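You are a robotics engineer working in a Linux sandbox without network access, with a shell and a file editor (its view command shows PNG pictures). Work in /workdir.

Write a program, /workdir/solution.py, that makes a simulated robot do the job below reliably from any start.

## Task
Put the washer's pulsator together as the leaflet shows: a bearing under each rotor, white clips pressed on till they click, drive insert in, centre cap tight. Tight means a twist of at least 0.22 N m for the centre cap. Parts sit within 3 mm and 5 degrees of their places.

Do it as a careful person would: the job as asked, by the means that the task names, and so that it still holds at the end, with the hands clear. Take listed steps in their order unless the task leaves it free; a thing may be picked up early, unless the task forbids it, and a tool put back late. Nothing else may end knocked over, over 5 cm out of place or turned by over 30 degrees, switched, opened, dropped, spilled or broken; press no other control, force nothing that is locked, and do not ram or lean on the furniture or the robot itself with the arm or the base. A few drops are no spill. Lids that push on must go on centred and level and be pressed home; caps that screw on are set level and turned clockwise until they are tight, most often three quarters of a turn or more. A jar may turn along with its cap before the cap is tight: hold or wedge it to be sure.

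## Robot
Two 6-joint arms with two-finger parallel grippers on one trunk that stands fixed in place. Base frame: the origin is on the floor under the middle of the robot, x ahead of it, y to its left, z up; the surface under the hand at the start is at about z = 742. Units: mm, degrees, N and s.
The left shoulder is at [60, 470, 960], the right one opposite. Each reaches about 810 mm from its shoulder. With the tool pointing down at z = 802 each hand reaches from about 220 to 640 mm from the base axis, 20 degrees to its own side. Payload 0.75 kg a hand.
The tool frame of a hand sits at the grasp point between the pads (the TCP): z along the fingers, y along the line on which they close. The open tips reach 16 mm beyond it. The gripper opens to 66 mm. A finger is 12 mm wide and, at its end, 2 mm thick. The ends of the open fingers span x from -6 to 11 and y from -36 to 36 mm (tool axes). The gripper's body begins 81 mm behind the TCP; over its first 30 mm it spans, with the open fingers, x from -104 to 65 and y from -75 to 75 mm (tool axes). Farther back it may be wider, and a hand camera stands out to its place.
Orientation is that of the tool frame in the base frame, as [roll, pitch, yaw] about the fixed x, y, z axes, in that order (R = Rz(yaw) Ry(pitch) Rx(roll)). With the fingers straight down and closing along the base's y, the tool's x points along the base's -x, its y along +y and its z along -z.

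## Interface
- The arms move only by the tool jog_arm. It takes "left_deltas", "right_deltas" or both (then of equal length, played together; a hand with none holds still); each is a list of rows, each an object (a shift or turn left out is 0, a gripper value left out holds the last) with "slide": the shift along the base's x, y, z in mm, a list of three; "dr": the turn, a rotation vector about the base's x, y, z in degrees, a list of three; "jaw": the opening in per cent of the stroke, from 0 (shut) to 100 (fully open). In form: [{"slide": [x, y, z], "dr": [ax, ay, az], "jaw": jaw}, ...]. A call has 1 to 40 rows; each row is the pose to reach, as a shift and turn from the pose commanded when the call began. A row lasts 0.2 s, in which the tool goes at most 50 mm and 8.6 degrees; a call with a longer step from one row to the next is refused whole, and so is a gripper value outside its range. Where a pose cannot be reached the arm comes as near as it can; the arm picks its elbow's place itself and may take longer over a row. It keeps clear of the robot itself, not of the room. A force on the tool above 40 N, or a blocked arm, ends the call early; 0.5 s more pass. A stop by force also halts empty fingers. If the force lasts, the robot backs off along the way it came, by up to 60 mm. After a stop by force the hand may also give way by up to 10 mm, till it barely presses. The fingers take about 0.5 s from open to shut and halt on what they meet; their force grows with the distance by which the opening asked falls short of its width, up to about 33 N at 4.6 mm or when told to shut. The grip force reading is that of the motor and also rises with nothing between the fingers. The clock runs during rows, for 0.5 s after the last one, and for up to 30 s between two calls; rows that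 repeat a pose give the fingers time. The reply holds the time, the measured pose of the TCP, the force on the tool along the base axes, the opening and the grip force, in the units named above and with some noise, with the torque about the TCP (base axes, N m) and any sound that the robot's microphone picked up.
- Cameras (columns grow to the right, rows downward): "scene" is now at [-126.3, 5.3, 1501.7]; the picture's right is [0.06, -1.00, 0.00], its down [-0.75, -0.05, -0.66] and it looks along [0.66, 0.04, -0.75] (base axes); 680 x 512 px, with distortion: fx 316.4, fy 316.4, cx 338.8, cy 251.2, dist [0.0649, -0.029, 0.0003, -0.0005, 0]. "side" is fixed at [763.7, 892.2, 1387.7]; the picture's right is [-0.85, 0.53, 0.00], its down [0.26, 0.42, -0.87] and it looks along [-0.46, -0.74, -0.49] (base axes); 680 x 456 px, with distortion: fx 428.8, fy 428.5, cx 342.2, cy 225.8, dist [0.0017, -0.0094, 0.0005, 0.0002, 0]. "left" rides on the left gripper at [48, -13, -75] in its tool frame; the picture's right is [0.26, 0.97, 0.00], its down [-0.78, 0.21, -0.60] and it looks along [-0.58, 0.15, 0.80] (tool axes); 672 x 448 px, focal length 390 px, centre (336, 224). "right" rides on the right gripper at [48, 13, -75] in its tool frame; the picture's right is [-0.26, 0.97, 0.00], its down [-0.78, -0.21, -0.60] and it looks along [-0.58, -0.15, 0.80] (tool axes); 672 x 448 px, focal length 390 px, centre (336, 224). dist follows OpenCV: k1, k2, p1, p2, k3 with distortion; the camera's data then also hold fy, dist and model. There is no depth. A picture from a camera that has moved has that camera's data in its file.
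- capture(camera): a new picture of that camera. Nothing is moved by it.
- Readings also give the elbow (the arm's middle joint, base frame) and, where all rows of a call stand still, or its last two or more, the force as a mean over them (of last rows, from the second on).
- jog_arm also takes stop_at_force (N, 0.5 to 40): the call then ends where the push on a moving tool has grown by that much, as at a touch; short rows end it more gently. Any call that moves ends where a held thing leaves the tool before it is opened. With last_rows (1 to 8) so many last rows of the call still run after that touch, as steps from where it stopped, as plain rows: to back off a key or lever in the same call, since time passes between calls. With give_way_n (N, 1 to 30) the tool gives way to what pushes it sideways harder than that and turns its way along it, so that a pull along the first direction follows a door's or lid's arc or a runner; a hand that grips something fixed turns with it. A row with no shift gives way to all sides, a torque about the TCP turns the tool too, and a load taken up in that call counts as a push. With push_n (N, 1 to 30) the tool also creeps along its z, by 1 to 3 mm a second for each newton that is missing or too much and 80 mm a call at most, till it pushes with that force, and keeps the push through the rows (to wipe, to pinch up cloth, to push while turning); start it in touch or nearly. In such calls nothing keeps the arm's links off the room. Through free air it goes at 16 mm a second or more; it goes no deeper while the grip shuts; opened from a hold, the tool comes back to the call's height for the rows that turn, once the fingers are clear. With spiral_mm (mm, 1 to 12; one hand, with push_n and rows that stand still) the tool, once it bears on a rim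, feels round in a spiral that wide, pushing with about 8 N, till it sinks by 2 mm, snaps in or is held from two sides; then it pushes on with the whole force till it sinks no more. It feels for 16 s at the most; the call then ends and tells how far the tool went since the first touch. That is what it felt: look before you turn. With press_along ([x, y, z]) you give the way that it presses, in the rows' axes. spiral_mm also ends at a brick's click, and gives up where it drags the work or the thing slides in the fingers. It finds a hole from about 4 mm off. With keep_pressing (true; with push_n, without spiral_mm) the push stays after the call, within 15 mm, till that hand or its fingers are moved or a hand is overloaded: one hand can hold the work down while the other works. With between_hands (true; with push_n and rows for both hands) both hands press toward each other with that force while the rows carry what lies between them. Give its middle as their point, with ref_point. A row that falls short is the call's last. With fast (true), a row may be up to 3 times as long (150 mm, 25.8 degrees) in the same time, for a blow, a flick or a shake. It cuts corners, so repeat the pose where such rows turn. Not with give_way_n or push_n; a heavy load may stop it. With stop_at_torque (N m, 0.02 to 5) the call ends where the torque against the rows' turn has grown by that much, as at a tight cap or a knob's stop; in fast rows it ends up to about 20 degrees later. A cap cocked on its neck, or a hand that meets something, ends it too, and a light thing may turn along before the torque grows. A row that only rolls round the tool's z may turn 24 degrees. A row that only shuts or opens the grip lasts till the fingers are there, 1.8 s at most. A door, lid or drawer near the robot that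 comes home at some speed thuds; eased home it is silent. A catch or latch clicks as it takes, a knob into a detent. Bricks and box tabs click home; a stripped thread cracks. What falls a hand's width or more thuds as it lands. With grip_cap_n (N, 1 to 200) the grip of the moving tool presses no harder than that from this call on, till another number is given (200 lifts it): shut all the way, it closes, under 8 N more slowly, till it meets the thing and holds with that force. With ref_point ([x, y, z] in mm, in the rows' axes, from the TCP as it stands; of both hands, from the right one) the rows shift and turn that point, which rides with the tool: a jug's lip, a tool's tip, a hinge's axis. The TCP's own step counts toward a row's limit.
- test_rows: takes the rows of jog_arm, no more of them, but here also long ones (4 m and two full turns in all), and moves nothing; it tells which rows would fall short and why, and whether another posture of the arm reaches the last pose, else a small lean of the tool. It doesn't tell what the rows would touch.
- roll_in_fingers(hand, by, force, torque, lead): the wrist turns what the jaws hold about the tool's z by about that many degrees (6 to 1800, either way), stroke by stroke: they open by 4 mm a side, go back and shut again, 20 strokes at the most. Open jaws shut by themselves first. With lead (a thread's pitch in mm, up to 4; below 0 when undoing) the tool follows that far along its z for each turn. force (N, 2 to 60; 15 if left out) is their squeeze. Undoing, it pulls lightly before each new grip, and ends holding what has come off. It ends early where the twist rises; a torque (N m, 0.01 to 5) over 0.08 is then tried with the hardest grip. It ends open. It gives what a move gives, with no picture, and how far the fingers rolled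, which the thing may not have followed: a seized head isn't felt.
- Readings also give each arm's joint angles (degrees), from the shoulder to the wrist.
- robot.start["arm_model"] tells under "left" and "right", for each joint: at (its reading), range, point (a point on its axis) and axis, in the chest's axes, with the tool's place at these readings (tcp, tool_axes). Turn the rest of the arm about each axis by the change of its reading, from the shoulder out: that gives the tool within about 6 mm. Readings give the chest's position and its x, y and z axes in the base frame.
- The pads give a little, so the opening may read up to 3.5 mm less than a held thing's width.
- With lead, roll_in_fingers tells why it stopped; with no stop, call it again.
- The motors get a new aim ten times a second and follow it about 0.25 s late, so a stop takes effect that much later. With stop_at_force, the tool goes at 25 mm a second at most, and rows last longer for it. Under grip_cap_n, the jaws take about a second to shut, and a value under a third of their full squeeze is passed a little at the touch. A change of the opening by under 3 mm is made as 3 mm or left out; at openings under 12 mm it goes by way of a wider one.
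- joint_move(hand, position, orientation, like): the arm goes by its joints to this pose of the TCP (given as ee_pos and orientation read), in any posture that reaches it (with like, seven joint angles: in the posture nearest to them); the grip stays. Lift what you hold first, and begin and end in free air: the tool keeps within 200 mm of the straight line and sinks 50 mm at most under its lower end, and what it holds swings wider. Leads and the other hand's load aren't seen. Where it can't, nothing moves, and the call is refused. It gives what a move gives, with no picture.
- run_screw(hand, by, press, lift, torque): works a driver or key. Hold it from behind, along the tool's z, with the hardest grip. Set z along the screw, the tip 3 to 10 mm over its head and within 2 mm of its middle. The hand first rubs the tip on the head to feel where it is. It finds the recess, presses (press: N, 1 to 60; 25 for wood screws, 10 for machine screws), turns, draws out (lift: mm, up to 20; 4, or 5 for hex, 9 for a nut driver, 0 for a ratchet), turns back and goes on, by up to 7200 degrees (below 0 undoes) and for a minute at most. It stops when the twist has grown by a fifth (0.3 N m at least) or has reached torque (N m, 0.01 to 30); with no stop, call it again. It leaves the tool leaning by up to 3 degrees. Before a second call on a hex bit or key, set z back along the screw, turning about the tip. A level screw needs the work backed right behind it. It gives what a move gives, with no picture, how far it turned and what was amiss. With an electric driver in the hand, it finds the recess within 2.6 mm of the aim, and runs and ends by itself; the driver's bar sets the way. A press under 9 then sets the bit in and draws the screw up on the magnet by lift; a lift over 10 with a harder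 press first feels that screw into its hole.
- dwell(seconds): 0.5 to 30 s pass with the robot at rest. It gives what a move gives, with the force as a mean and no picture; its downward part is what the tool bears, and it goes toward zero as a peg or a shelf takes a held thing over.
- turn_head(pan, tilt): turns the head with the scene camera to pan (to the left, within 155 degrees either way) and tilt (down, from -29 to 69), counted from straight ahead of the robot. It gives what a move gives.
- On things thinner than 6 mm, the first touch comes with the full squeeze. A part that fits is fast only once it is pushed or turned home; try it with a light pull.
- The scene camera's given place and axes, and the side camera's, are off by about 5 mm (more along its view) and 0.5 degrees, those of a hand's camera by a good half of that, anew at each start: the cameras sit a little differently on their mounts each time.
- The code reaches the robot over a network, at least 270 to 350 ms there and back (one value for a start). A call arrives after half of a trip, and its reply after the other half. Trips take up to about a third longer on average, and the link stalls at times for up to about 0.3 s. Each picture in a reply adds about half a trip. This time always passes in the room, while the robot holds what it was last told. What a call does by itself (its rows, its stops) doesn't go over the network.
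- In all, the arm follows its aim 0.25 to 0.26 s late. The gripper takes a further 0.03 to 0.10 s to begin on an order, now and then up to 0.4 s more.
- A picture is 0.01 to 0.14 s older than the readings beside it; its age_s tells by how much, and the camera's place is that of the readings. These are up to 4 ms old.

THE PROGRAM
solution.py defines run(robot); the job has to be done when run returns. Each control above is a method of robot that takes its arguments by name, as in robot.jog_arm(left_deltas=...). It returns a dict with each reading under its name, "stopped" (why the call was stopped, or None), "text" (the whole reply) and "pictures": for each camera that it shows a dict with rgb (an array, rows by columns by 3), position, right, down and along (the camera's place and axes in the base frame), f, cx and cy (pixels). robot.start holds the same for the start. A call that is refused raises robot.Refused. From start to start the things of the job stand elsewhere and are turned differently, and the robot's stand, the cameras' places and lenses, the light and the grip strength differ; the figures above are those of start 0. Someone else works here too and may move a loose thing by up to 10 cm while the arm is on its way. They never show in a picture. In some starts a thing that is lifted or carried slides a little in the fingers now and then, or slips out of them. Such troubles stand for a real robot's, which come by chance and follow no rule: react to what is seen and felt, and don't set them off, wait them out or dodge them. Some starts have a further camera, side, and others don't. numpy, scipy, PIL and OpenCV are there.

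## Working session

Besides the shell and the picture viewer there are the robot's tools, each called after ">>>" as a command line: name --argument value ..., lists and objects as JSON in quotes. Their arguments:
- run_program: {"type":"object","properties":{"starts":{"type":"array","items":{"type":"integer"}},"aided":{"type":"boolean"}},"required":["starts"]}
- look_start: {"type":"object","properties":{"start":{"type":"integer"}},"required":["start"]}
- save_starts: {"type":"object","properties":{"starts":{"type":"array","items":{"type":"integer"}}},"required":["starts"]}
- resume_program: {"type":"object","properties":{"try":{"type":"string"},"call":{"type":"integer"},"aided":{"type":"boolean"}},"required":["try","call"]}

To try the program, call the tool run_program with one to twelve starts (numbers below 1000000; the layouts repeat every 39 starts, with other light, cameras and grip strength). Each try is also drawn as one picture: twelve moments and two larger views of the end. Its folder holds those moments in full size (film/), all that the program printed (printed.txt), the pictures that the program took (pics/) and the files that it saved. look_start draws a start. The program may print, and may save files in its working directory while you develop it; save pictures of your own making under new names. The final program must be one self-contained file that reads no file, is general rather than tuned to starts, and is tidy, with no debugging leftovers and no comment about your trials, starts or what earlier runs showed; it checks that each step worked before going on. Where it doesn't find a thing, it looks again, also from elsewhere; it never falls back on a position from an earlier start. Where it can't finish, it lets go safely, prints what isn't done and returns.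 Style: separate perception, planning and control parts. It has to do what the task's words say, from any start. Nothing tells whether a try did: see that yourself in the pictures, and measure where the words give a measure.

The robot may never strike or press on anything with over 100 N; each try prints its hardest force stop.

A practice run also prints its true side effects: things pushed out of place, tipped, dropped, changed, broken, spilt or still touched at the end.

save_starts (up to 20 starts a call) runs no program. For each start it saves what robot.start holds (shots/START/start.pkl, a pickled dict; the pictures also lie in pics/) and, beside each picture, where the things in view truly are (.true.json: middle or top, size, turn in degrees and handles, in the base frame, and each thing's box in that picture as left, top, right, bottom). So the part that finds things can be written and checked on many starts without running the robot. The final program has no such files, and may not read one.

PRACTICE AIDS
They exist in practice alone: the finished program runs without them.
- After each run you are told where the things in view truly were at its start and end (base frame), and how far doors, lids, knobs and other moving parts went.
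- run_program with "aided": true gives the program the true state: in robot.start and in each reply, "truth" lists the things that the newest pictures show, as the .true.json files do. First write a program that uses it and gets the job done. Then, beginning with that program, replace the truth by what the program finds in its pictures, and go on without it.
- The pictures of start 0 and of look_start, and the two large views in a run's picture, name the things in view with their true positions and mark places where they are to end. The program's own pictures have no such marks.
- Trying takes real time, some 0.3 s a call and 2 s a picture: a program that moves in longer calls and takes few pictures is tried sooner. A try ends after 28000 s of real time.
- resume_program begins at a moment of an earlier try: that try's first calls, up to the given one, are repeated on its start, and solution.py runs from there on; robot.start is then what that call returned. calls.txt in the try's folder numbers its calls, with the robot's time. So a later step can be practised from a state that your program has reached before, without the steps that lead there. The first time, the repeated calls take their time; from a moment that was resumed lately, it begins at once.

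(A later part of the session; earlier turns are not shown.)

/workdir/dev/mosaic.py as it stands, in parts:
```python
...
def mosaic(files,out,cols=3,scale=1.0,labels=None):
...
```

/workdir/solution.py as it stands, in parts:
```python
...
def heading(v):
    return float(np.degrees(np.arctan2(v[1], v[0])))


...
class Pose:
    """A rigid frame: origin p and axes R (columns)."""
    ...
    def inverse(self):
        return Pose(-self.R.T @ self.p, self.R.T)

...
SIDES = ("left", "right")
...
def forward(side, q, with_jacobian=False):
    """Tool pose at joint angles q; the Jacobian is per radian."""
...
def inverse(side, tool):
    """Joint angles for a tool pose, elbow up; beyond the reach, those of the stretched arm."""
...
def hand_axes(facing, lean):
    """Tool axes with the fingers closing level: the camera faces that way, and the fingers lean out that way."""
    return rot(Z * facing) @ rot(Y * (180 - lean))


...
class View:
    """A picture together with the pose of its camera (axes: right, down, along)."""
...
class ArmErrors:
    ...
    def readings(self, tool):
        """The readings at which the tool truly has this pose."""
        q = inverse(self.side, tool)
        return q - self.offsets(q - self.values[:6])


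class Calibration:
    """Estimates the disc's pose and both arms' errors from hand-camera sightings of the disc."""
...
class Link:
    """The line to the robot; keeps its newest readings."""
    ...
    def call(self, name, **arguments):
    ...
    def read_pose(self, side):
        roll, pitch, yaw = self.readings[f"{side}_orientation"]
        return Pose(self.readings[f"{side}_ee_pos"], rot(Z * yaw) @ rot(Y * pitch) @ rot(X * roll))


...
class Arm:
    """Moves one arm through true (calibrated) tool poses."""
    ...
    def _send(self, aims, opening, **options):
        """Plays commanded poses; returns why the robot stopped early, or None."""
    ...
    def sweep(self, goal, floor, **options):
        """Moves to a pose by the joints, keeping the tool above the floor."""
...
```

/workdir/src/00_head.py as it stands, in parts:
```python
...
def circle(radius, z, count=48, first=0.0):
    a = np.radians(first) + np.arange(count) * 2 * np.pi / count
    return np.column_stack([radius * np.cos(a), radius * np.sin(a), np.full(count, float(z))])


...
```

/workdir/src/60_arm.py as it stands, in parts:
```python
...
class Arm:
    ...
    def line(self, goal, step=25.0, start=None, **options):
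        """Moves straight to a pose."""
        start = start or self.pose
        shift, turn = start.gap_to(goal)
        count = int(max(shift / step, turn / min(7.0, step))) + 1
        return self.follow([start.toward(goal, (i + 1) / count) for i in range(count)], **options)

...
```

```bash
cd /workdir && cat src/10_camera.py src/20_calib.py
```

```text
# ======================================================================================
# Perception
# ======================================================================================

class View:
    """A picture together with the pose of its camera (axes: right, down, along)."""

    def __init__(self, picture, pose=None):
        self.picture = picture
        self.rgb = picture["rgb"]
        if pose is None:
            u, _, vt = np.linalg.svd(np.column_stack([picture[k] for k in ("right", "down", "along")]))
            pose = Pose(picture["position"], u @ vt)
        self.pose = pose
        self.focal = np.array([picture["f"], picture.get("fy", picture["f"])], float)
        self.centre = np.array([picture["cx"], picture["cy"]], float) - 0.5
        self.bulge = tuple(picture.get("dist", (0.0, 0.0)))[:2]

    def at(self, pose):
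        return View(self.picture, pose)

    def project(self, points):
        local = (points - self.pose.p) @ self.pose.R
        u = local[..., :2] / np.maximum(local[..., 2:], 1.0)
        if any(self.bulge):
            r2 = np.minimum((u ** 2).sum(-1, keepdims=True), 2.6)
            u = u * (1 + self.bulge[0] * r2 + self.bulge[1] * r2 ** 2)
        return u * self.focal + self.centre

    def rays(self, pixels):
        """Lines of sight through pixels of a picture without distortion."""
        u = (np.asarray(pixels, float) - self.centre) / self.focal
        return np.concatenate([u, np.ones_like(u[..., :1])], -1) @ self.pose.R.T

    def on_level(self, pixels, z):
        rays = self.rays(pixels)
        return self.pose.p + rays * (z - self.pose.p[2]) / np.minimum(rays[..., 2:], -1e-3)

    def inside(self, pixels, margin=0.0):
        return ((pixels >= margin) & (pixels <= np.array(self.rgb.shape[1::-1]) - 1 - margin)).all(-1)


def sample(image, pixels):
    """The image's values on a two-dimensional array of pixel positions."""
    pixels = np.clip(pixels, -1e4, 1e4).astype(np.float32)
    return cv2.remap(image, pixels, None, cv2.INTER_LINEAR, borderMode=cv2.BORDER_REPLICATE)


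def disk(diameter):
    return cv2.getStructuringElement(cv2.MORPH_ELLIPSE, (int(diameter) | 1,) * 2)


# ---- The disc ------------------------------------------------------------------------

def dot_pattern():
    """The drain holes in the disc's face: eight rings, left blank around the ribs and pegs."""
    dots = np.vstack([circle(r, 0.0, 3 * round(2 * np.pi * r / 34.5), 60.0) for r in 46 + 11.5 * np.arange(8)])
    off_rib = np.radians(wrap(np.degrees(np.arctan2(dots[:, 1], dots[:, 0])) - 60, 120))
    from_rib = np.hypot(dots[:, 0], dots[:, 1]) * np.abs(np.sin(off_rib))
    return dots[(from_rib > 17) & (cKDTree(PEGS).query(dots)[0] > 38)]


DOTS = dot_pattern()
DOT_TREE = cKDTree(DOTS)


def spot_disc(view, height):
    """Rough pose of the disc in an overview, as a white round on an oblong of wood; or None."""
    cell = 5.0
    gx, gy = np.meshgrid(np.arange(0, 1100, cell), np.arange(-1000, 1000, cell), indexing="ij")
    pixels = view.project(np.dstack([gx, gy, np.full_like(gx, height)]))
    top = sample(view.rgb, pixels).astype(np.float32) * view.inside(pixels)[..., None]
    warmth = (top[..., 0] - top[..., 2]) / (top.max(2) + 20)
    wood = np.clip((warmth - 0.14) / 0.12, 0, 1) * (top[..., 0] > 110)
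    white = (1 - wood) * np.clip((top.min(2) - 110) / 70, 0, 1)
    face = disk(2 * DISC_RADIUS / cell).astype(np.float32)
    whiteness = cv2.filter2D(white, -1, face / face.sum())
    kx, ky = np.mgrid[-95:96, -95:96] * cell
    best = (0.0, None)
    for yaw in np.arange(-60, 60, 1.5):
        local = np.dstack([kx, ky]) @ rot(Z * yaw)[:2, :2]
        beyond = (np.abs(local) - BOARD_HALF * 0.96).max(2)
        middle = np.hypot(kx, ky) < DISC_RADIUS
        board = (beyond < 0) & ~middle
        kernel = (board - 0.5 * ((beyond > 10) & (beyond < 40)) - 2.0 * middle) / board.sum()
        score = cv2.filter2D(wood, -1, kernel.astype(np.float32)) * whiteness
        at = np.unravel_index(score.argmax(), score.shape)
        if score[at] > best[0]:
            best = (score[at], Pose([gx[at], gy[at], height], rot(Z * yaw)))
    return best[1] if best[0] > 0.2 else None


def find_dots(rgb):
    """Middles of small dark spots on a light ground."""
    grey = cv2.GaussianBlur(rgb.astype(np.float32).mean(2), (0, 0), 0.8)
    ground = cv2.morphologyEx(grey, cv2.MORPH_CLOSE, np.ones((21, 21), np.uint8))
    depth = (1 - grey / np.maximum(ground, 1)) * (ground > 70)
    found = np.empty((0, 2))
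    for level in (0.3, 0.14):
        count, labels, boxes, _ = cv2.connectedComponentsWithStats((depth > level).astype(np.uint8))
        x, y, w, h, area = boxes.T
        keep = np.flatnonzero((area >= 4) & (np.maximum(w, h) <= 24) & (area >= 0.5 * w * h) & (x > 1) & (y > 1)
                              & (x + w < rgb.shape[1] - 1) & (y + h < rgb.shape[0] - 1))
        if len(keep):
            new = np.array(ndimage.center_of_mass(depth - level + 0.02, labels, keep))[:, ::-1]
            found = np.vstack([found, new[cKDTree(found).query(new)[0] > 4] if len(found) else new])
    return found


def _camera_from_dots(view, pixels, dots, guess, doubt):
    """Gauss-Newton steps for the camera's pose, drawn lightly toward the guess."""
    pose, u = view.pose, (pixels - view.centre) / view.focal
    pull = np.diag(np.repeat([1 / doubt, 300 / doubt], 3) ** 2) * (0.5 / view.focal[0]) ** 2
    for _ in range(2):
        local = pose.inverse() @ dots
        x, y, w, o = local[:, 0] / local[:, 2], local[:, 1] / local[:, 2], 1 / local[:, 2], np.zeros(len(dots))
        jac = np.vstack([np.column_stack([-w, o, x * w, x * y, -1 - x * x, y]),
                         np.column_stack([o, -w, y * w, 1 + y * y, -x * y, -x])])
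        back = pose.inverse() @ guess
        step = np.linalg.solve(jac.T @ jac + pull, jac.T @ np.r_[u[:, 0] - x, u[:, 1] - y]
                               + pull @ np.r_[back.p, np.radians(rotvec(back.R))])
        pose = pose @ Pose(step[:3], rot(np.degrees(step[3:])))
    return view.at(pose)


def camera_over_disc(view, disc, doubt):
    """The hand camera's pose in the disc's frame, from the dots; or None.

    doubt (mm) is how far the disc may appear from where the view's pose would put it.
    """
    guess = view.at(disc.inverse() @ view.pose)
    pixels = find_dots(view.rgb)
    pixels = pixels[np.linalg.norm(guess.on_level(pixels, 0.0), axis=1) < DISC_RADIUS + doubt]
    if len(pixels) < 12:
        return None
    flat = guess.on_level(pixels, 0.0)
    irregular = np.abs(cKDTree(flat).query(flat, 5)[0][:, 1:] - 11.8).max(1)
    fits = []
    for seed in np.argsort(irregular + np.linalg.norm(flat - guess.pose.p, axis=1) / 100)[:12:4]:
        spread = np.linalg.norm(flat - flat[seed], axis=1)
        for match in DOT_TREE.query_ball_point(flat[seed], doubt):
            fit = guess.at(guess.pose.shifted(DOTS[match] - flat[seed]))
            for radius, slack in ((20, 3), (35, 3), (60, 3), (100, 3), (160, 2.5), (400, 2), (400, 1), (400, 0.5)):
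                miss, nearest = DOT_TREE.query(fit.on_level(pixels, 0.0))
                good = (miss < slack) & (spread < radius)
                if good.sum() < 4:
                    break
                fit = _camera_from_dots(fit, pixels[good], DOTS[nearest[good]], guess.pose, doubt / 2)
            else:
                fits.append((int(good.sum()), fit.pose))
    if not fits:
        return None
    count, pose = max(fits, key=lambda fit: fit[0])
    rival = max((n for n, other in fits if pose.gap_to(other)[0] > 4), default=0)
    return pose if count >= max(12, 1.3 * rival, 0.3 * len(pixels)) else None


# ---- Calibration ---------------------------------------------------------------------

class ArmErrors:
    """How an arm differs from its readings: joint offsets, sag, and the camera's seat on its mount."""

    SPREAD = np.array([2, 1.5, 1.5, 3, 3, 3, 0.6, 0.4, 3, 3, 3, 0.3, 0.3, 0.3])

    def __init__(self, side, mount, values=None):
        self.side, self.given_mount = side, mount
        self.values = np.zeros(len(self.SPREAD)) if values is None else values
        self.mount = Pose(mount.p + self.values[8:11], rot(self.values[11:14]) @ mount.R)

    def offsets(self, q):
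        upper, fore = np.sin(np.radians([q[1] + UPPER_ARM_CRANK, q[1] + q[2]]))
        hand = np.sin(np.radians(q[1] + q[2] + q[4] * np.cos(np.radians(q[3]))))
        loads = np.array([0.65 * upper + 0.35 * fore + 0.1 * hand, 0.8 * fore + 0.25 * hand]) - 0.7
        return self.values[:6] + np.r_[0, self.values[6:8] * loads, 0, 0, 0]

    def tool(self, q):
        """Where the tool truly is at these readings."""
        return forward(self.side, q + self.offsets(q))

    def readings(self, tool):
        """The readings at which the tool truly has this pose."""
        q = inverse(self.side, tool)
        return q - self.offsets(q - self.values[:6])


class Calibration:
    """Estimates the disc's pose and both arms' errors from hand-camera sightings of the disc."""

    def __init__(self, mounts):
        self.errors = {side: ArmErrors(side, mounts[side]) for side in SIDES}
        self.sightings = []
        self.camera_seats = {}
        self.rough_disc = self.disc = None

    def _unpack(self, x):
        disc = Pose(self.rough_disc.p + x[:3], rot(Z * x[3]) @ self.rough_disc.R)
        return disc, {side: ArmErrors(side, self.errors[side].given_mount, values)
                      for side, values in zip(SIDES, np.split(x[4:], 2))}

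    def _misfit(self, x):
        disc, errors = self._unpack(x)
        terms = [x / np.r_[25, 25, 15, 4, ArmErrors.SPREAD, ArmErrors.SPREAD]]
        for side, q, camera in self.sightings:
            seen = errors[side].tool(q) @ errors[side].mount @ camera.inverse()
            terms += [(seen.p - disc.p) / 0.6, rotvec(seen.R @ disc.R.T) / 0.12]
        terms += [(errors[side].mount.p - seat) / 0.25 for side, seat in self.camera_seats.items()]
        return np.concatenate(terms)

    def solve(self):
        yaw = rotvec(self.disc.R @ self.rough_disc.R.T)[2]
        x = np.concatenate([self.disc.p - self.rough_disc.p, [yaw]] + [self.errors[side].values for side in SIDES])
        self.disc, self.errors = self._unpack(least_squares(self._misfit, x, loss="soft_l1", f_scale=3, max_nfev=15).x)
```

```bash
cd /workdir && cat src/60_arm.py dev/x4.py dev/load.py dev/mosaic.py
```

```text
# ======================================================================================
# Control
# ======================================================================================

class Trouble(Exception):
    """A step did not work."""


class Link:
    """The line to the robot; keeps its newest readings."""

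    def __init__(self, robot):
        self.robot = robot
        self.readings = robot.start

    def call(self, name, **arguments):
        try:
            reply = getattr(self.robot, name)(**arguments)
        except self.robot.Refused as refusal:
            raise Trouble(f"{name} was refused: {refusal}") from refusal
        if "left_ee_pos" in reply:
            self.readings = reply
        return reply

    def view(self, camera):
        return View(self.call("capture", camera=camera)["pictures"][camera])

    def read_pose(self, side):
        roll, pitch, yaw = self.readings[f"{side}_orientation"]
        return Pose(self.readings[f"{side}_ee_pos"], rot(Z * yaw) @ rot(Y * pitch) @ rot(X * roll))


class JointPlay:
    """Friction leaves a moving joint behind its command; a small Kalman filter learns by how much."""

    def __init__(self):
        self.width = np.array([0.25, 1.0, 0.45, 0.3, 0.3, 0.4])
        self.limits = (self.width * 0.3, self.width * 3)
        self.doubt = np.array([np.diag([1.0, (0.3 * w) ** 2]) for w in self.width])

    def forget(self, distance):
        self.doubt[:, 0, 0] += 0.0002 + min(distance / 300, 1.5) ** 2
        self.doubt[:, 1, 1] += (0.02 * self.width) ** 2 * (1 + min(distance / 20, 15))

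    def learn(self, miss, way):
        """Takes in each joint's miss after a move that way; returns the share due to the command's own offset."""
        offset = np.zeros(6)
        for j in np.flatnonzero(way):
            effect = np.array([1.0, -way[j]])
            gain = self.doubt[j] @ effect / (effect @ self.doubt[j] @ effect + 0.0006)
            self.doubt[j] -= np.outer(gain, effect @ self.doubt[j])
            offset[j] = gain[0] * miss[j]
            self.width[j] += gain[1] * miss[j]
        self.width = np.clip(self.width, *self.limits)
        return offset


class Arm:
    """Moves one arm through true (calibrated) tool poses."""

    STIFFNESS = np.array([43.0, 265.0, 227.0, 78.0, 37.0, 10.4]) * 1000    # N mm per radian
    ROW_SHIFT, ROW_TURN, ROWS = 48.0, 8.3, 40

    def __init__(self, link, side, calibration):
        self.link, self.side, self.calibration = link, side, calibration
        self.play = JointPlay()
        self.aim = link.read_pose(side)
        self.q = self._joints_at(self.aim)

    errors = property(lambda self: self.calibration.errors[self.side])
    pose = property(lambda self: self.errors.tool(self.q))
    gap = property(lambda self: self.link.readings[f"{self.side}_finger_gap"])
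    force = property(lambda self: np.array(self.link.readings.get(f"{self.side}_mean force")
                                           or self.link.readings[f"{self.side}_force"]))
    torque = property(lambda self: np.array(self.link.readings[f"{self.side}_torque"]))

    def _joints_at(self, read):
        """The joint readings, sharpened by the finer reading of the tool's pose."""
        q = np.delete(np.array(self.link.readings[f"{self.side}_joint angles"], float), 2)
        q *= (-1, 1, 1, -1, 1, -1) if self.side == "left" else 1
        tool, jac = forward(self.side, q, with_jacobian=True)
        jac[:3] = np.radians(jac[:3])
        miss = np.r_[read.p - tool.p, rotvec(read.R @ tool.R.T)]
        return q + np.linalg.solve(jac.T @ jac + np.eye(6), jac.T @ miss)

    def look(self):
        """A picture from the hand's camera, with the camera's calibrated pose."""
        view = self.link.view(self.side)
        self.q = self._joints_at(view.pose @ self.errors.given_mount.inverse())
        return view.at(self.pose @ self.errors.mount)

    def _send(self, aims, opening, **options):
        """Plays commanded poses; returns why the robot stopped early, or None."""
        steps, last = [], self.aim
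        for aim in aims:
            shift, turn = last.gap_to(aim)
            count = int(max(shift / self.ROW_SHIFT, turn / self.ROW_TURN)) + 1
            steps += [last.toward(aim, (i + 1) / count) for i in range(count)]
            last = aim
        jaw = {} if opening is None else {"jaw": float(np.clip(100 * opening / STROKE, 0, 100))}
        for first in range(0, len(steps), self.ROWS):
            batch = steps[first:first + self.ROWS]
            rows = [{"slide": (step.p - self.aim.p).tolist(), "dr": rotvec(step.R @ self.aim.R.T).tolist(), **jaw}
                    for step in batch]
            stopped = self.link.call("jog_arm", **{f"{self.side}_deltas": rows}, **options)["stopped"]
            self.aim, self.q = batch[-1], self._joints_at(self.link.read_pose(self.side))
            if stopped:
                self.aim = forward(self.side, self.q)
                self.play.forget(np.inf)
                return stopped
        return None

    def follow(self, poses, opening=None, free=True, rest=2, push=None, **options):
        """Passes through the poses, one a row, leading each joint by its play.

        free says that nothing is touched, so that the miss at the end teaches the play.
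        push is a force (N) for the tool to exert, built up over the rows.
        """
        begin, q = self.pose, self.q
        lead, way, aims = inverse(self.side, self.aim) - q, np.zeros(6), []
        lead = np.clip(lead, -self.play.width, self.play.width)
        for i, pose in enumerate(poses):
            target = self.errors.readings(pose)
            moving = np.abs(target - q) > 0.025
            way = np.where(moving, np.sign(target - q), way)
            q = np.where(moving, target, q)
            lead = np.where(way != 0, way * self.play.width, lead)
            command = q + lead
            if push is not None:
                wind = np.degrees(forward(self.side, q, with_jacobian=True)[1][:3].T @ push / self.STIFFNESS)
                command = target + (wind + np.clip(3 * wind, -self.play.width, self.play.width)) * (i + 1) / len(poses)
            aims.append(forward(self.side, command))
        stopped = self._send(aims + aims[-1:] * rest, opening, **options)
        self.play.forget(np.dot(begin.gap_to(self.pose), (1, 3)))
        if free and not stopped:
            self.aim = forward(self.side, command + self.play.learn(self.q - q, way))
        return stopped

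    def line(self, goal, step=25.0, start=None, **options):
        """Moves straight to a pose."""
        start = start or self.pose
        shift, turn = start.gap_to(goal)
        count = int(max(shift / step, turn / min(7.0, step))) + 1
        return self.follow([start.toward(goal, (i + 1) / count) for i in range(count)], **options)

    def sweep(self, goal, floor, **options):
        """Moves to a pose by the joints, keeping the tool above the floor."""
        first, last = inverse(self.side, self.pose), inverse(self.side, goal)
        floor = min(floor, self.pose.p[2], goal.p[2])
        poses = [self.pose]
        for share in np.linspace(0, 1, 240):
            pose = forward(self.side, first + share * (last - first))
            pose.p[2] = max(pose.p[2], floor)
            shift, turn = poses[-1].gap_to(pose)
            if shift > 35 or turn > 6.8:
                poses.append(pose)
        return self.follow(poses[1:] + [goal], **options)

    def settle(self, goal, within=0.4, tries=5):
        """Closes in on a nearby pose in free air; returns whether it got there."""
        for attempt in range(tries + 1):
            miss = goal.p - self.pose.p
            if norm(miss * (1, 1, 0.5)) < within and self.pose.gap_to(goal)[1] < 2 * within:
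                return True
            if attempt < tries and self.line(goal, step=6.0):
                break
        return False

    def set_opening(self, opening, rest=1, **options):
        return self._send([self.aim] * (1 + rest), opening, **options)
import pickle
np.set_printoptions(suppress=True,linewidth=200,precision=2)
def run(robot):
    link=Link(robot)
    cal=Calibration({s:link.read_pose(s).inverse()@View(robot.start['pictures'][s]).pose for s in SIDES})
    arms={s:Arm(link,s,cal) for s in SIDES}
    park={s:Pose(SHOULDER[s]*[1,1.12,1]+[190,0,10],hand_axes(0,0)) for s in SIDES}
    for s in SIDES: arms[s].sweep(park[s],950)
    sc=link.view('scene'); cal.rough_disc=cal.disc=spot_disc(sc,780.)
    D=[]
    for s in SIDES:
        a=arms[s]; az=heading(cal.disc.p-SHOULDER[s])
        for k,(daz,lean,dist) in enumerate([(0,0,330),(0,25,300),(-70,0,230),(-150,-30,220),(-150,-15,350),(70,0,230),(150,-30,250)]):
            R=hand_axes(az+daz,lean); m=a.errors.mount
            g=Pose(cal.disc.p-R@m.axis*dist-R@m.p,R); g.p[2]=max(g.p[2],cal.disc.p[2]+90)
            while stretch(s,g)>580: g=g.shifted(-rot(Z*az)[:,0]*5)
            a.sweep(g,900,rest=3); v=a.look()
            c=camera_over_disc(v,cal.disc,60 if k<2 else 30)
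            print(s,k,'miss',a.pose.p-g.p,'play',a.play.width,None if c is None else np.r_[(cal.disc@c).p-v.pose.p,(cal.disc@c).gap_to(v.pose)[1]])
            D.append((s,a.q,v.picture,None if c is None else (c.p,c.R)))
            if c is not None: cal.sightings.append((s,a.q,c)); cal.solve()
        print(cal.disc.p,heading(cal.disc.R[:,0])-90,cal.errors[s].values)
        for d in ([0,0,0],[0,0,-10],[2,0,-10],[2,-2,-14],[0,0,-18],[0,0,-22]):
            G=g.shifted(d); o=''
            for i in range(3):
                a.line(G,step=6); o+=str(a.pose.p-G.p)
            v=a.look(); c=camera_over_disc(v,cal.disc,10)
            D.append((s,a.q,v.picture,None if c is None else (c.p,c.R)))
            print(d,o,'seen',None if c is None else (cal.disc@c@a.errors.mount.inverse()).p-a.pose.p)
        print(a.play.width)
        a.sweep(park[s],950)
    pickle.dump((D,sc.picture,{s:(cal.errors[s].given_mount.p,cal.errors[s].given_mount.R,cal.errors[s].values) for s in SIDES}),open('cal.pkl','wb'))
import glob as _g, warnings
for _f in sorted(_g.glob('/workdir/src/*.py')): exec(compile(open(_f).read(),_f,'exec'))
np.set_printoptions(suppress=True,linewidth=200,precision=2)
from mosaic import mosaic
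__all__=[k for k in globals() if not k.startswith('__')]
import sys,cv2,numpy as np
def mosaic(files,out,cols=3,scale=1.0,labels=None):
    ims=[]
    for i,f in enumerate(files):
        im=cv2.imread(f) if isinstance(f,str) else f.copy()
        if scale!=1: im=cv2.resize(im,None,fx=scale,fy=scale,interpolation=cv2.INTER_CUBIC if scale>1 else cv2.INTER_AREA)
        lab=labels[i] if labels else (f[-28:] if isinstance(f,str) else '')
        cv2.putText(im,lab,(3,14),0,0.45,(0,0,0),3);cv2.putText(im,lab,(3,14),0,0.45,(0,255,255),1)
        ims.append(im)
    h=max(i.shape[0] for i in ims);w=max(i.shape[1] for i in ims)
    rows=(len(ims)+cols-1)//cols
    M=np.zeros((rows*h,cols*w,3),np.uint8)
    for k,i in enumerate(ims): M[(k//cols)*h:(k//cols)*h+i.shape[0],(k%cols)*w:(k%cols)*w+i.shape[1]]=i
    cv2.imwrite(out,M)
if __name__=='__main__':
    mosaic(sys.argv[4:],sys.argv[1],int(sys.argv[2]),float(sys.argv[3]))
```

View /workdir/start0/pics/000_scene.png

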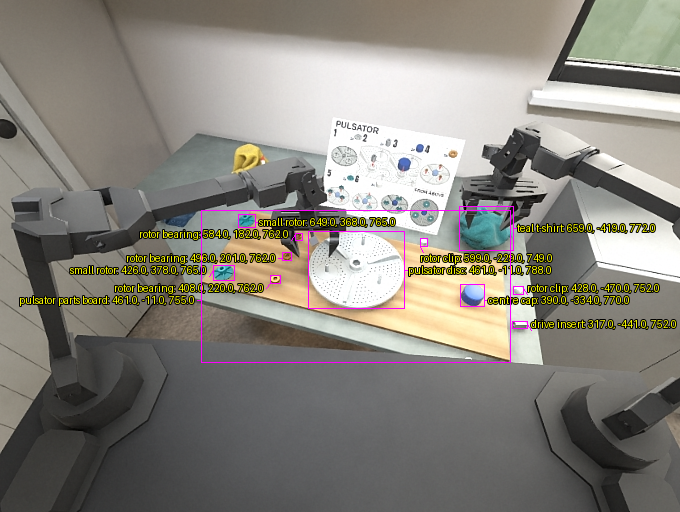

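```bash
cd /workdir && cat dev/xlib.py dev/x2.py dev/x3.py && ls runs && cat runs/007_start4/printed.txt | head -60
```

```text
import pickle, time
class X:
    def __init__(s,robot):
        s.r=robot; s.last=robot.start
        s.cmd={h:s.pose(h) for h in('left','right')}; s.log=[('start',{},robot.start,dict(s.cmd))]; s.quiet=False
    def pose(s,h): return np.array(s.last[h+'_ee_pos'],float), rpy(s.last[h+'_orientation'])
    def call(s,name,verbose=False,**k):
        try: r=getattr(s.r,name)(**k)
        except s.r.Refused as e:
            print('REFUSED',name,e); return None
        s.log.append((name,k,r,dict(s.cmd)))
        if 'left_ee_pos' in r: s.last=r
        if verbose: print('>>',name,{a:b for a,b in k.items() if 'deltas' not in a},list(r.get('pictures',{})),'\n',r['text'])
        return r
    def path(s,h,poses,jaw=None,hold=0,verbose=False,**k):
        poses=poses+[poses[-1]]*hold
        for i in range(0,len(poses),40):
            p0,R0=s.cmd[h]
            rows=[{'slide':(p-p0).tolist(),'dr':logm(R@R0.T).tolist()} for p,R in poses[i:i+40]]
            if jaw is not None:
                for r in rows: r['jaw']=jaw
            s.cmd[h]=poses[i:i+40][-1]
            r=s.call('jog_arm',verbose,**{h+'_deltas':rows},**k)
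            if r is None: s.cmd[h]=(p0,R0); return r
        p,R=s.cmd[h]; pm,Rm=s.pose(h)
        extra=[l for l in r['text'].split('\n') if not l.startswith(('left_','right_','chest','head','t:')) and 'joints allow' not in l]
        qc=ik(h,p,R)
        if not s.quiet: print(len(s.log)-1,h[0],r['t'],'cmd',p.round(1),'err',(pm-p).round(1),'dq',(qread(h,r)-qc).round(2) if qc is not None else None,'F',r[h+'_force'],'gap',r[h+'_finger_gap'],r['stopped'] or '',extra or '')
        return r
    def move(s,h,p=None,R=None,v=40,w=8,**k):
        p0,R0=s.cmd[h]
        p=p0 if p is None else np.array(p,float); R=R0 if R is None else R
        if ik(h,p,R) is None: print('unreachable',p); return
        d=p-p0; a=logm(R@R0.T)
        n=max(1,int(np.ceil(max(np.linalg.norm(d)/v,np.linalg.norm(a)/w))))
        return s.path(h,[(p0+d*i/n,rv(a*i/n)@R0) for i in range(1,n+1)],**k)
    def jmove(s,h,p,R,**k):
        q0=ik(h,*s.cmd[h]); q1=ik(h,np.array(p,float),R)
        if q1 is None or abs(q1[5])>173: print('unreachable',p,q1); return
        for n in range(1,200):
            P=[fk(h,q0+(q1-q0)*i/n) for i in range(n+1)]
            if all(np.linalg.norm(a[0]-b[0])<45 and np.linalg.norm(logm(a[1]@b[1].T))<8.3 for a,b in zip(P,P[1:])): break
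        return s.path(h,P[1:],**k)
    def cap(s,c): return s.call('capture',camera=c)
    def save(s):
        pickle.dump(s.log,open('log.pkl','wb'))
def run(robot):
    x=X(robot); h='left'
    x.jmove('right',[230,-470,960],tool(0,0))
    c=np.array([397,175,732.])
    rng=np.random.default_rng(0)
    def view(az,tilt,flip,d,tx,ty):
        R=tool(az,tilt,flip); al=R@np.array([-0.58,0.15,0.8]); cam=c+[tx,ty,35]-al*d
        p=cam-R@np.array([48,-13,-75.])
        p[2]=max(p[2],c[2]+112)
        if x.jmove(h,p,R,hold=2): x.cap(h)
    for az,t,f,d,tx,ty in [(-40,0,0,300,0,0),(-40,-20,0,300,0,0),(-40,0,0,220,-20,30),(-40,20,0,260,0,0),(-40,30,0,260,30,0),(0,0,0,220,40,30),(-80,0,0,220,0,-40),(-120,0,0,230,-20,-40),
        (0,10,1,260,0,0),(0,25,1,300,0,0),(-10,30,1,200,0,0),(-10,30,1,190,50,0),(-10,30,1,190,-70,0),(-10,30,1,190,0,70),(-10,30,1,190,0,-70),(20,30,1,190,-30,-30),(-10,30,1,380,0,0)]:
        view(az,t,f,d,tx,ty)
    x.jmove(h,c+[0,100,220],tool(-40,0))
    for az,t,f,d,tx,ty in [(40,0,0,230,20,30),(-90,20,1,250,0,30),(-70,30,1,200,0,20)]:
        view(az,t,f,d,tx,ty)
    x.jmove(h,c+[-40,100,150],tool(-40,0))
    # small steps
    p=x.cmd[h][0].copy()
    for ax in range(3):
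        e=np.eye(3)[ax]
        for dd in [3,6,9,12,16,20,17,14,11,8,4,0,-4,-8,0]:
            x.move(h,p+e*dd,hold=1)
    x.call('dwell',seconds=3); x.move(h,p)
    # decaying dither
    for amp in (10,20,30):
        x.move(h,p+[20,0,30])
        x.path(h,[(p+np.array([.5,.5,1])*amp*(-0.75)**i*0.7,x.cmd[h][1]) for i in range(10)]+[(p,x.cmd[h][1])],hold=1)
    x.jmove(h,[250,470,980],tool(0,0))
    h='right'
    x.jmove(h,[400,-20,900],tool(85,40))
    x.move(h,[400,-20,775],tool(85,45)); x.cap(h)
    x.move(h,[400,-20,900]);x.jmove('right',[230,-470,960],tool(0,0))
    x.cap('scene')
    x.save()
def run(robot):
    x=X(robot); x.quiet=True
    T={t['name']:t for t in robot.start['truth']}
    b=T['pulsator parts board']; tz=b['foot_top_z'][0]; c=np.array(b['centre'][:2]+[tz]); Rd=Rz(b['yaw']+90)
    if abs(c[0]-461)<1:
        x.jmove('left',[330,170,1000],tool(-90,50),hold=2)
        for az in (0,-90):
            x.jmove('right',[370,-100,920],tool(az,0),hold=2); x.cap('left')
        x.jmove('right',[370,-100,920],tool(0,0),hold=2)
        x.jmove('right',[350,60,960],tool(0,0),hold=2); x.cap('left')
        x.jmove('right',[350,30,960],tool(-90,0),hold=2,jaw=40); x.cap('left')
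    x.jmove('right',[230,-470,960],tool(0,0))
    h='left'
    p=c+Rd@[-55,178,0]; az=np.degrees(np.arctan2(p[1]-470,p[0]-60))
    for P,R in ((p,tool(az,0)),(c+Rd@[125,170,0],tool(az+160,-30))):
        x.jmove(h,P+[0,0,150],R,jaw=0)
        x.move(h,P+[0,0,50],hold=2)
        for i in range(22):
            r=x.move(h,P+[0,0,50-8*i],hold=1)
            if r['stopped'] or np.linalg.norm(r['left_force'])>27: break
        x.move(h,P+[0,0,150],v=20)
    x.save()
002_start1
004_start0
005_start6
006_start0
006_start3
007_start21
007_start33
007_start35
007_start4
left 0 miss [-2.48  1.53 -9.4 ] play [0.25 0.92 0.47 0.3  0.31 0.4 ] [ 0.38 -0.54 -0.28  0.36]
left 1 miss [-0.76  3.34 -1.22] play [0.25 0.87 0.41 0.25 0.3  0.4 ] [-1.16 -2.62 -1.24  0.58]
left 2 miss [ 1.78 -0.58 -2.41] play [0.24 0.73 0.32 0.23 0.26 0.38] [-1.91  1.34 -0.58  0.43]
left 3 miss [ -1.19  -0.13 -14.82] play [0.25 0.84 0.36 0.25 0.28 0.38] [ 0.91  0.55 -0.07  0.17]
left 4 miss [ 4.13 -3.36  2.2 ] play [0.24 0.85 0.14 0.24 0.22 0.38] [ 0.13  0.55 -0.32  0.08]
left 5 miss [-3.18  2.76  8.21] play [0.25 0.76 0.21 0.24 0.27 0.39] [0.52 0.52 0.57 0.24]
left 6 miss [  1.33   0.86 -11.54] play [0.25 0.9  0.21 0.24 0.27 0.39] [-0.37  0.44 -0.33  0.1 ]
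[495.03   4.81 781.21] -101.28601961084458 [ 0.2   0.05 -0.3   0.3   0.72  1.19 -0.06  0.07 -0.93 -1.52  1.03  0.13 -0.27  0.03]
[0, 0, 0] [ 1.36 -0.27  1.45][-1.02  0.02 -2.53][-1.13  0.63 -0.04] seen [-0.22  0.24 -0.06]
[0, 0, -10] [-0.14  0.48  3.16][-0.13 -0.53  1.66][-0.12 -0.43  1.66] seen [-0.57  0.23 -0.11]
[2, 0, -10] [-0.64  1.48  2.66][0.08 0.59 0.97][ 1.78 -1.09  1.06] seen [-0.48  0.04 -0.07]
[2, -2, -14] [ 1.16 -0.71  1.46][-1.11 -0.12  0.27][0.7  1.   1.48] seen [-0.45 -0.13 -0.11]
[0, 0, -18] [-0.03 -1.5   5.65][-1.22  0.42  3.08][-0.12  0.24 -0.12] seen [-0.53 -0.15  0.06]
[0, 0, -22] [-0.44 -0.77  0.67][-1.22  0.4  -2.41][ 1.67 -1.37  6.36] seen [-0.45  0.22 -0.31]
[0.19 1.35 0.17 0.1  0.13 0.12]
right 0 miss [ 4.67 -1.07 -8.72] play [0.25 0.88 0.44 0.3  0.3  0.39] [-2.12  5.78  0.09  5.57]
right 1 miss [-1.04 -0.33 -1.07] play [0.25 0.9  0.44 0.3  0.31 0.39] [ 0.94 -0.42  0.94  0.49]
right 2 miss [-1.71  0.61 -2.44] play [0.25 0.82 0.39 0.32 0.29 0.39] [ 0.51 -1.52  0.55  0.32]
right 3 miss [-0.51 -1.77 -7.38] play [0.25 0.82 0.43 0.33 0.31 0.39] [ 1.89 -1.64  0.14  0.28]
right 4 miss [ 1.93  2.48 -1.89] play [0.25 1.14 0.43 0.31 0.22 0.39] [ 1.75 -1.56 -0.22  0.28]
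right 5 miss [-0.26 -3.08  0.19] play [0.25 1.02 0.44 0.31 0.28 0.39] [ 0.26 -1.5  -0.72  0.2 ]
right 6 miss [-1.58  1.72 -9.1 ] play [0.26 1.15 0.44 0.31 0.28 0.38] [ 0.31 -0.36  0.65  0.21]
[496.85   7.95 781.78] -101.256162449964 [-0.07 -0.43  0.08  2.29 -2.16  4.15  0.34  0.02 -1.52 -1.37  1.19  0.11 -0.15  0.05]
[0, 0, 0] [0.4  0.96 3.35][ 0.24 -0.54  0.97][ 0.82 -0.74  1.93] seen [0.46 0.17 0.29]
[0, 0, -10] [-1.71  0.37 -0.25][ 0.24 -0.28  1.46][-0.89  0.63  1.19] seen [ 0.4  -0.02  0.23]
[2, 0, -10] [-0.64 -0.05 -0.19][1.05 0.57 5.74][0.56 1.41 2.33] seen [0.5  0.01 0.62]
[2, -2, -14] [ 0.5  -1.09  0.13][-0.62  0.33 -1.85][-0.02 -0.5  -0.89] seen [0.38 0.17 0.5 ]
[0, 0, -18] [-0.64 -1.   -4.56][ 2.62  2.42 10.66][-0.27  0.74 -3.16] seen [0.31 0.19 0.28]
[0, 0, -22] [-1.14 -1.7  -4.47][-0.59 -1.86  4.09][-1.06 -1.35 -1.09] seen [0.2 0.1 0.2]
[0.17 1.29 0.36 0.1  0.13 0.14]
```

```bash
cd /workdir && cat > dev/x5.py <<'EOF'
import pickle
def run(robot):
    link=Link(robot)
    cal=Calibration({s:link.read_pose(s).inverse()@View(robot.start['pictures'][s]).pose for s in SIDES})
    arms={s:Arm(link,s,cal) for s in SIDES}
    L=[]; out=open('log.txt','w')
    def rpy(R): return [float(np.degrees(np.arctan2(R[2,1],R[2,2]))),float(np.degrees(-np.arcsin(R[2,0]))),heading(R[:,0])]
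    for s,g in (('left',Pose([480,250,880],hand_axes(-28,0))),('right',Pose([600,-60,880],hand_axes(37+150,-30)))):
        a=arms[s]
        a.sweep(g,900,free=False)
        q0=inverse(s,g)
        r=link.call('joint_move',hand=s,position=g.p.tolist(),orientation=rpy(g.R),like=link.readings[s+'_joint angles']); print(r['text'],file=out)
        print(link.call('test_rows',**{s+'_deltas':[{'slide':[500,0,0]}]})['text'],file=out)
        a.aim=g
        def go(tag,dqs,hold=1):
            a._send([forward(s,q0+d) for d in dqs]+[forward(s,q0+dqs[-1])]*hold,None)
            L.append((s,tag,link.readings['t'],np.array(dqs[-1])*np.ones(6),a.q-q0,a.force,a.torque,q0))
        w=np.array([.25,1,.5,.5,.35,.5])
        go('init',[w*0])
        for k in np.arange(0,2.6,.1): go('up',[w*k])
        for k in np.arange(2.4,-2.6,-.1): go('down',[w*k])
        for i in range(3): go('creep',[w*k])
        for k in (0,3,0,-3,3,-3,6,-6,0):
            go('step',[w*k],0); go('creep',[w*k],0); go('creep',[w*k],3)
        last=0
        for k in (6,-6,6,-6,3,-3):
            go('ramp',[w*x for x in np.linspace(last,k,12)],2); last=k
        for c in (0,0.2,0.4,0.1,-0.3,0,2,0):
            go('dither',[w*(c+3*(-0.75)**i) for i in range(10)]+[w*c],1)
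        for c in (0,0.2,0.4,0.1,-0.3,0,2,0):
            go('dither2',[w*(c+(2.4-0.2*(i//2*2))*(-1)**(i//2)) for i in range(12)]+[w*c],1)
        for c in (0,0.2,0.4,0.1,-0.3,0,2,0):
            go('dither3',[w*(c+(3-0.2*i)*(-1)**i) for i in range(12)]+[w*c],1)
    pickle.dump(L,open('log.pkl','wb'))
EOF
cat src/*.py dev/x5.py > solution.py
```

```text
(no output)
```

>>> run_program --starts '[4,21]' --aided true

```text
start 4: the program ran to its end; ended at 523 s after 280 calls; force stops 0; side effects: none; picture: runs/008_start4/film.png
truly, at the start (base frame, mm): rotor bearing middle [440.0, 233.0, 762.0], turned -102.0 degrees; small rotor middle [683.0, 390.0, 765.0], turned -37.0 degrees; rotor bearing middle [528.0, 214.0, 762.0], turned -102.0 degrees; small rotor middle [552.0, 327.0, 765.0], turned -85.0 degrees; rotor bearing middle [616.0, 196.0, 762.0], turned -102.0 degrees; small rotor middle [635.0, 297.0, 765.0], turned 36.0 degrees; drive insert middle [264.0, -210.0, 756.0], turned -151.0 degrees; rotor clip middle [366.0, -229.0, 761.0], turned -142.0 degrees; rotor clip middle [400.0, -175.0, 761.0], turned -155.0 degrees; rotor clip middle [548.0, -272.0, 761.0], turned 113.0 degrees; centre cap middle [459.0, -205.0, 770.0], turned 134.0 degrees; pulsator disc middle [494.0, 2.0, 787.0], turned -102.0 degrees; pulsator parts board middle [494.0, 2.0, 755.0], turned -102.0 degrees
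truly, at the end (base frame, mm): rotor bearing middle [447.0, 234.0, 762.0], turned -101.0 degrees; small rotor middle [687.0, 394.0, 765.0], turned -36.0 degrees; rotor bearing middle [535.0, 217.0, 762.0], turned -101.0 degrees; small rotor middle [557.0, 330.0, 765.0], turned -84.0 degrees; rotor bearing middle [623.0, 199.0, 762.0], turned -101.0 degrees; small rotor middle [641.0, 301.0, 765.0], turned 37.0 degrees; drive insert middle [264.0, -210.0, 756.0], turned -151.0 degrees; rotor clip middle [377.0, -228.0, 761.0], turned -142.0 degrees; rotor clip middle [411.0, -174.0, 761.0], turned -155.0 degrees; rotor clip middle [560.0, -270.0, 761.0], turned 114.0 degrees; centre cap middle [470.0, -204.0, 770.0], turned 135.0 degrees; pulsator disc middle [503.0, 4.0, 787.0], turned -100.0 degrees; pulsator parts board middle [503.0, 4.0, 755.0], turned -101.0 degrees; pulsator leaflet middle [789.0, -64.0, 875.0], turned -101.0 degrees; teal t-shirt middle [693.0, -406.0, 771.0], its own corners (two of the hem, then the upper outer ends) [[749.0, -402.0, 744.0], [724.0, -461.0, 743.0], [680.0, -505.0, 744.0], [652.0, -381.0, 743.0]], the middle of its top edge [686.0, -460.0, 769.0], 21% lying open

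start 21: the program ran to its end; ended at 532 s after 280 calls; force stops 0; side effects: none; picture: runs/008_start21/film.png
truly, at the start (base frame, mm): rotor bearing middle [431.0, 264.0, 764.0], turned -102.0 degrees; small rotor middle [429.0, 473.0, 767.0], turned 162.0 degrees; rotor bearing middle [520.0, 246.0, 764.0], turned -102.0 degrees; small rotor middle [673.0, 283.0, 767.0], turned 167.0 degrees; rotor bearing middle [608.0, 228.0, 764.0], turned -102.0 degrees; small rotor middle [706.0, 407.0, 767.0], turned -119.0 degrees; drive insert middle [529.0, -246.0, 770.0], turned -79.0 degrees; rotor clip middle [256.0, -105.0, 751.0], turned -173.0 degrees; rotor clip middle [340.0, -207.0, 763.0], turned -107.0 degrees; rotor clip middle [595.0, -207.0, 763.0], turned 13.0 degrees; centre cap middle [381.0, -340.0, 772.0], turned -68.0 degrees; pulsator disc middle [486.0, 34.0, 790.0], turned -102.0 degrees; pulsator parts board middle [486.0, 34.0, 757.0], turned -102.0 degrees
truly, at the end (base frame, mm): rotor bearing middle [431.0, 264.0, 764.0], turned -102.0 degrees; small rotor middle [429.0, 473.0, 767.0], turned 162.0 degrees; rotor bearing middle [520.0, 246.0, 764.0], turned -102.0 degrees; small rotor middle [673.0, 283.0, 767.0], turned 167.0 degrees; rotor bearing middle [608.0, 228.0, 764.0], turned -102.0 degrees; small rotor middle [706.0, 407.0, 767.0], turned -119.0 degrees; drive insert middle [529.0, -246.0, 770.0], turned -79.0 degrees; rotor clip middle [256.0, -105.0, 751.0], turned -173.0 degrees; rotor clip middle [340.0, -207.0, 763.0], turned -107.0 degrees; rotor clip middle [595.0, -207.0, 763.0], turned 13.0 degrees; centre cap middle [381.0, -340.0, 772.0], turned -68.0 degrees; pulsator disc middle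 [486.0, 34.0, 790.0], turned -102.0 degrees; pulsator parts board middle [486.0, 34.0, 757.0], turned -102.0 degrees; pulsator leaflet middle [795.0, -49.0, 877.0], turned -104.0 degrees; teal t-shirt middle [687.0, -373.0, 774.0], its own corners (two of the hem, then the upper outer ends) [[744.0, -369.0, 746.0], [719.0, -428.0, 746.0], [675.0, -473.0, 746.0], [646.0, -348.0, 745.0]], the middle of its top edge [681.0, -427.0, 772.0], 21% lying open
```

```bash
cd /workdir && head -50 runs/008_start4/log.txt | cut -c1-300 | grep -v -e '^left_' -e '^right_' -e ^chest; cat > dev/plot.py <<'EOF'
import numpy as np, cv2
COL=[(200,0,0),(0,0,220),(0,150,0),(0,140,255),(160,0,160),(120,120,0),(0,0,0)]
def plot(series,w=900,h=220,title='',yr=None,lines=True):
    im=np.full((h,w,3),255,np.uint8)
    xs=np.concatenate([np.asarray(s[0],float) for s in series]); ys=np.concatenate([np.asarray(s[1],float) for s in series])
    x0,x1=xs.min(),xs.max(); y0,y1=yr or (ys.min(),ys.max())
    if y1-y0<1e-9: y1+=1
    if x1-x0<1e-9: x1+=1
    f=lambda x,y:(int(45+(x-x0)/(x1-x0)*(w-55)),int(h-18-(y-y0)/(y1-y0)*(h-28)))
    def ticks(a,b,n):
        st=10**np.floor(np.log10((b-a)/n)); st*=[m for m in (1,2,5,10) if (b-a)/(st*m)<=n][0]
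        return np.arange(np.ceil(a/st),b/st+1e-9)*st
    for t in ticks(y0,y1,10):
        cv2.line(im,f(x0,t),f(x1,t),(150,)*3 if abs(t)<1e-9 else (225,)*3); cv2.putText(im,'%g'%round(t,6),(1,f(x0,t)[1]+4),0,.38,(0,0,0))
    for t in ticks(x0,x1,12):
        cv2.line(im,f(t,y0),f(t,y1),(225,)*3); cv2.putText(im,'%g'%round(t,6),(f(t,y0)[0]-8,h-3),0,.38,(0,0,0))
    for k,(x,y) in enumerate(series):
        P=[f(a,b) for a,b in zip(x,y)]
        if lines: cv2.polylines(im,[np.array(P)],False,COL[k%7],1,cv2.LINE_AA)
        for p in P: cv2.circle(im,p,2,COL[k%7],-1)
    cv2.putText(im,title,(50,14),0,.45,(0,0,0))
    return im
EOF
cd dev && python -c "
from load import *
from plot import plot
import pickle
L=pickle.load(open('../runs/008_start4/log.pkl','rb'))
ims=[]
for j in range(6):
  for s in SIDES:
    l=[x for x in L if x[0]==s]; n=np.arange(len(l))
    ims.append(plot([(n,[x[4][j]-x[3][j] for x in l])],w=800,h=190,title=f'{s} j{j+1} read-cmd'))
mosaic(ims,'../tmp/p.png',2)
"
```

```text
t: 5.3
head pan, tilt: [5.9, 59.1]
left hand would fall short: row 1 (row 1: the arm is stretched; short by 368.0 mm and 0.0 degrees; no clear posture reaches the last pose from here)
t: 261.6
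head pan, tilt: [5.9, 59.1]
right hand would fall short: row 1 (row 1: joint 2 at its end (1 is at the shoulder); short by 492.0 mm and 0.0 degrees; no clear posture reaches the last pose from here)
```

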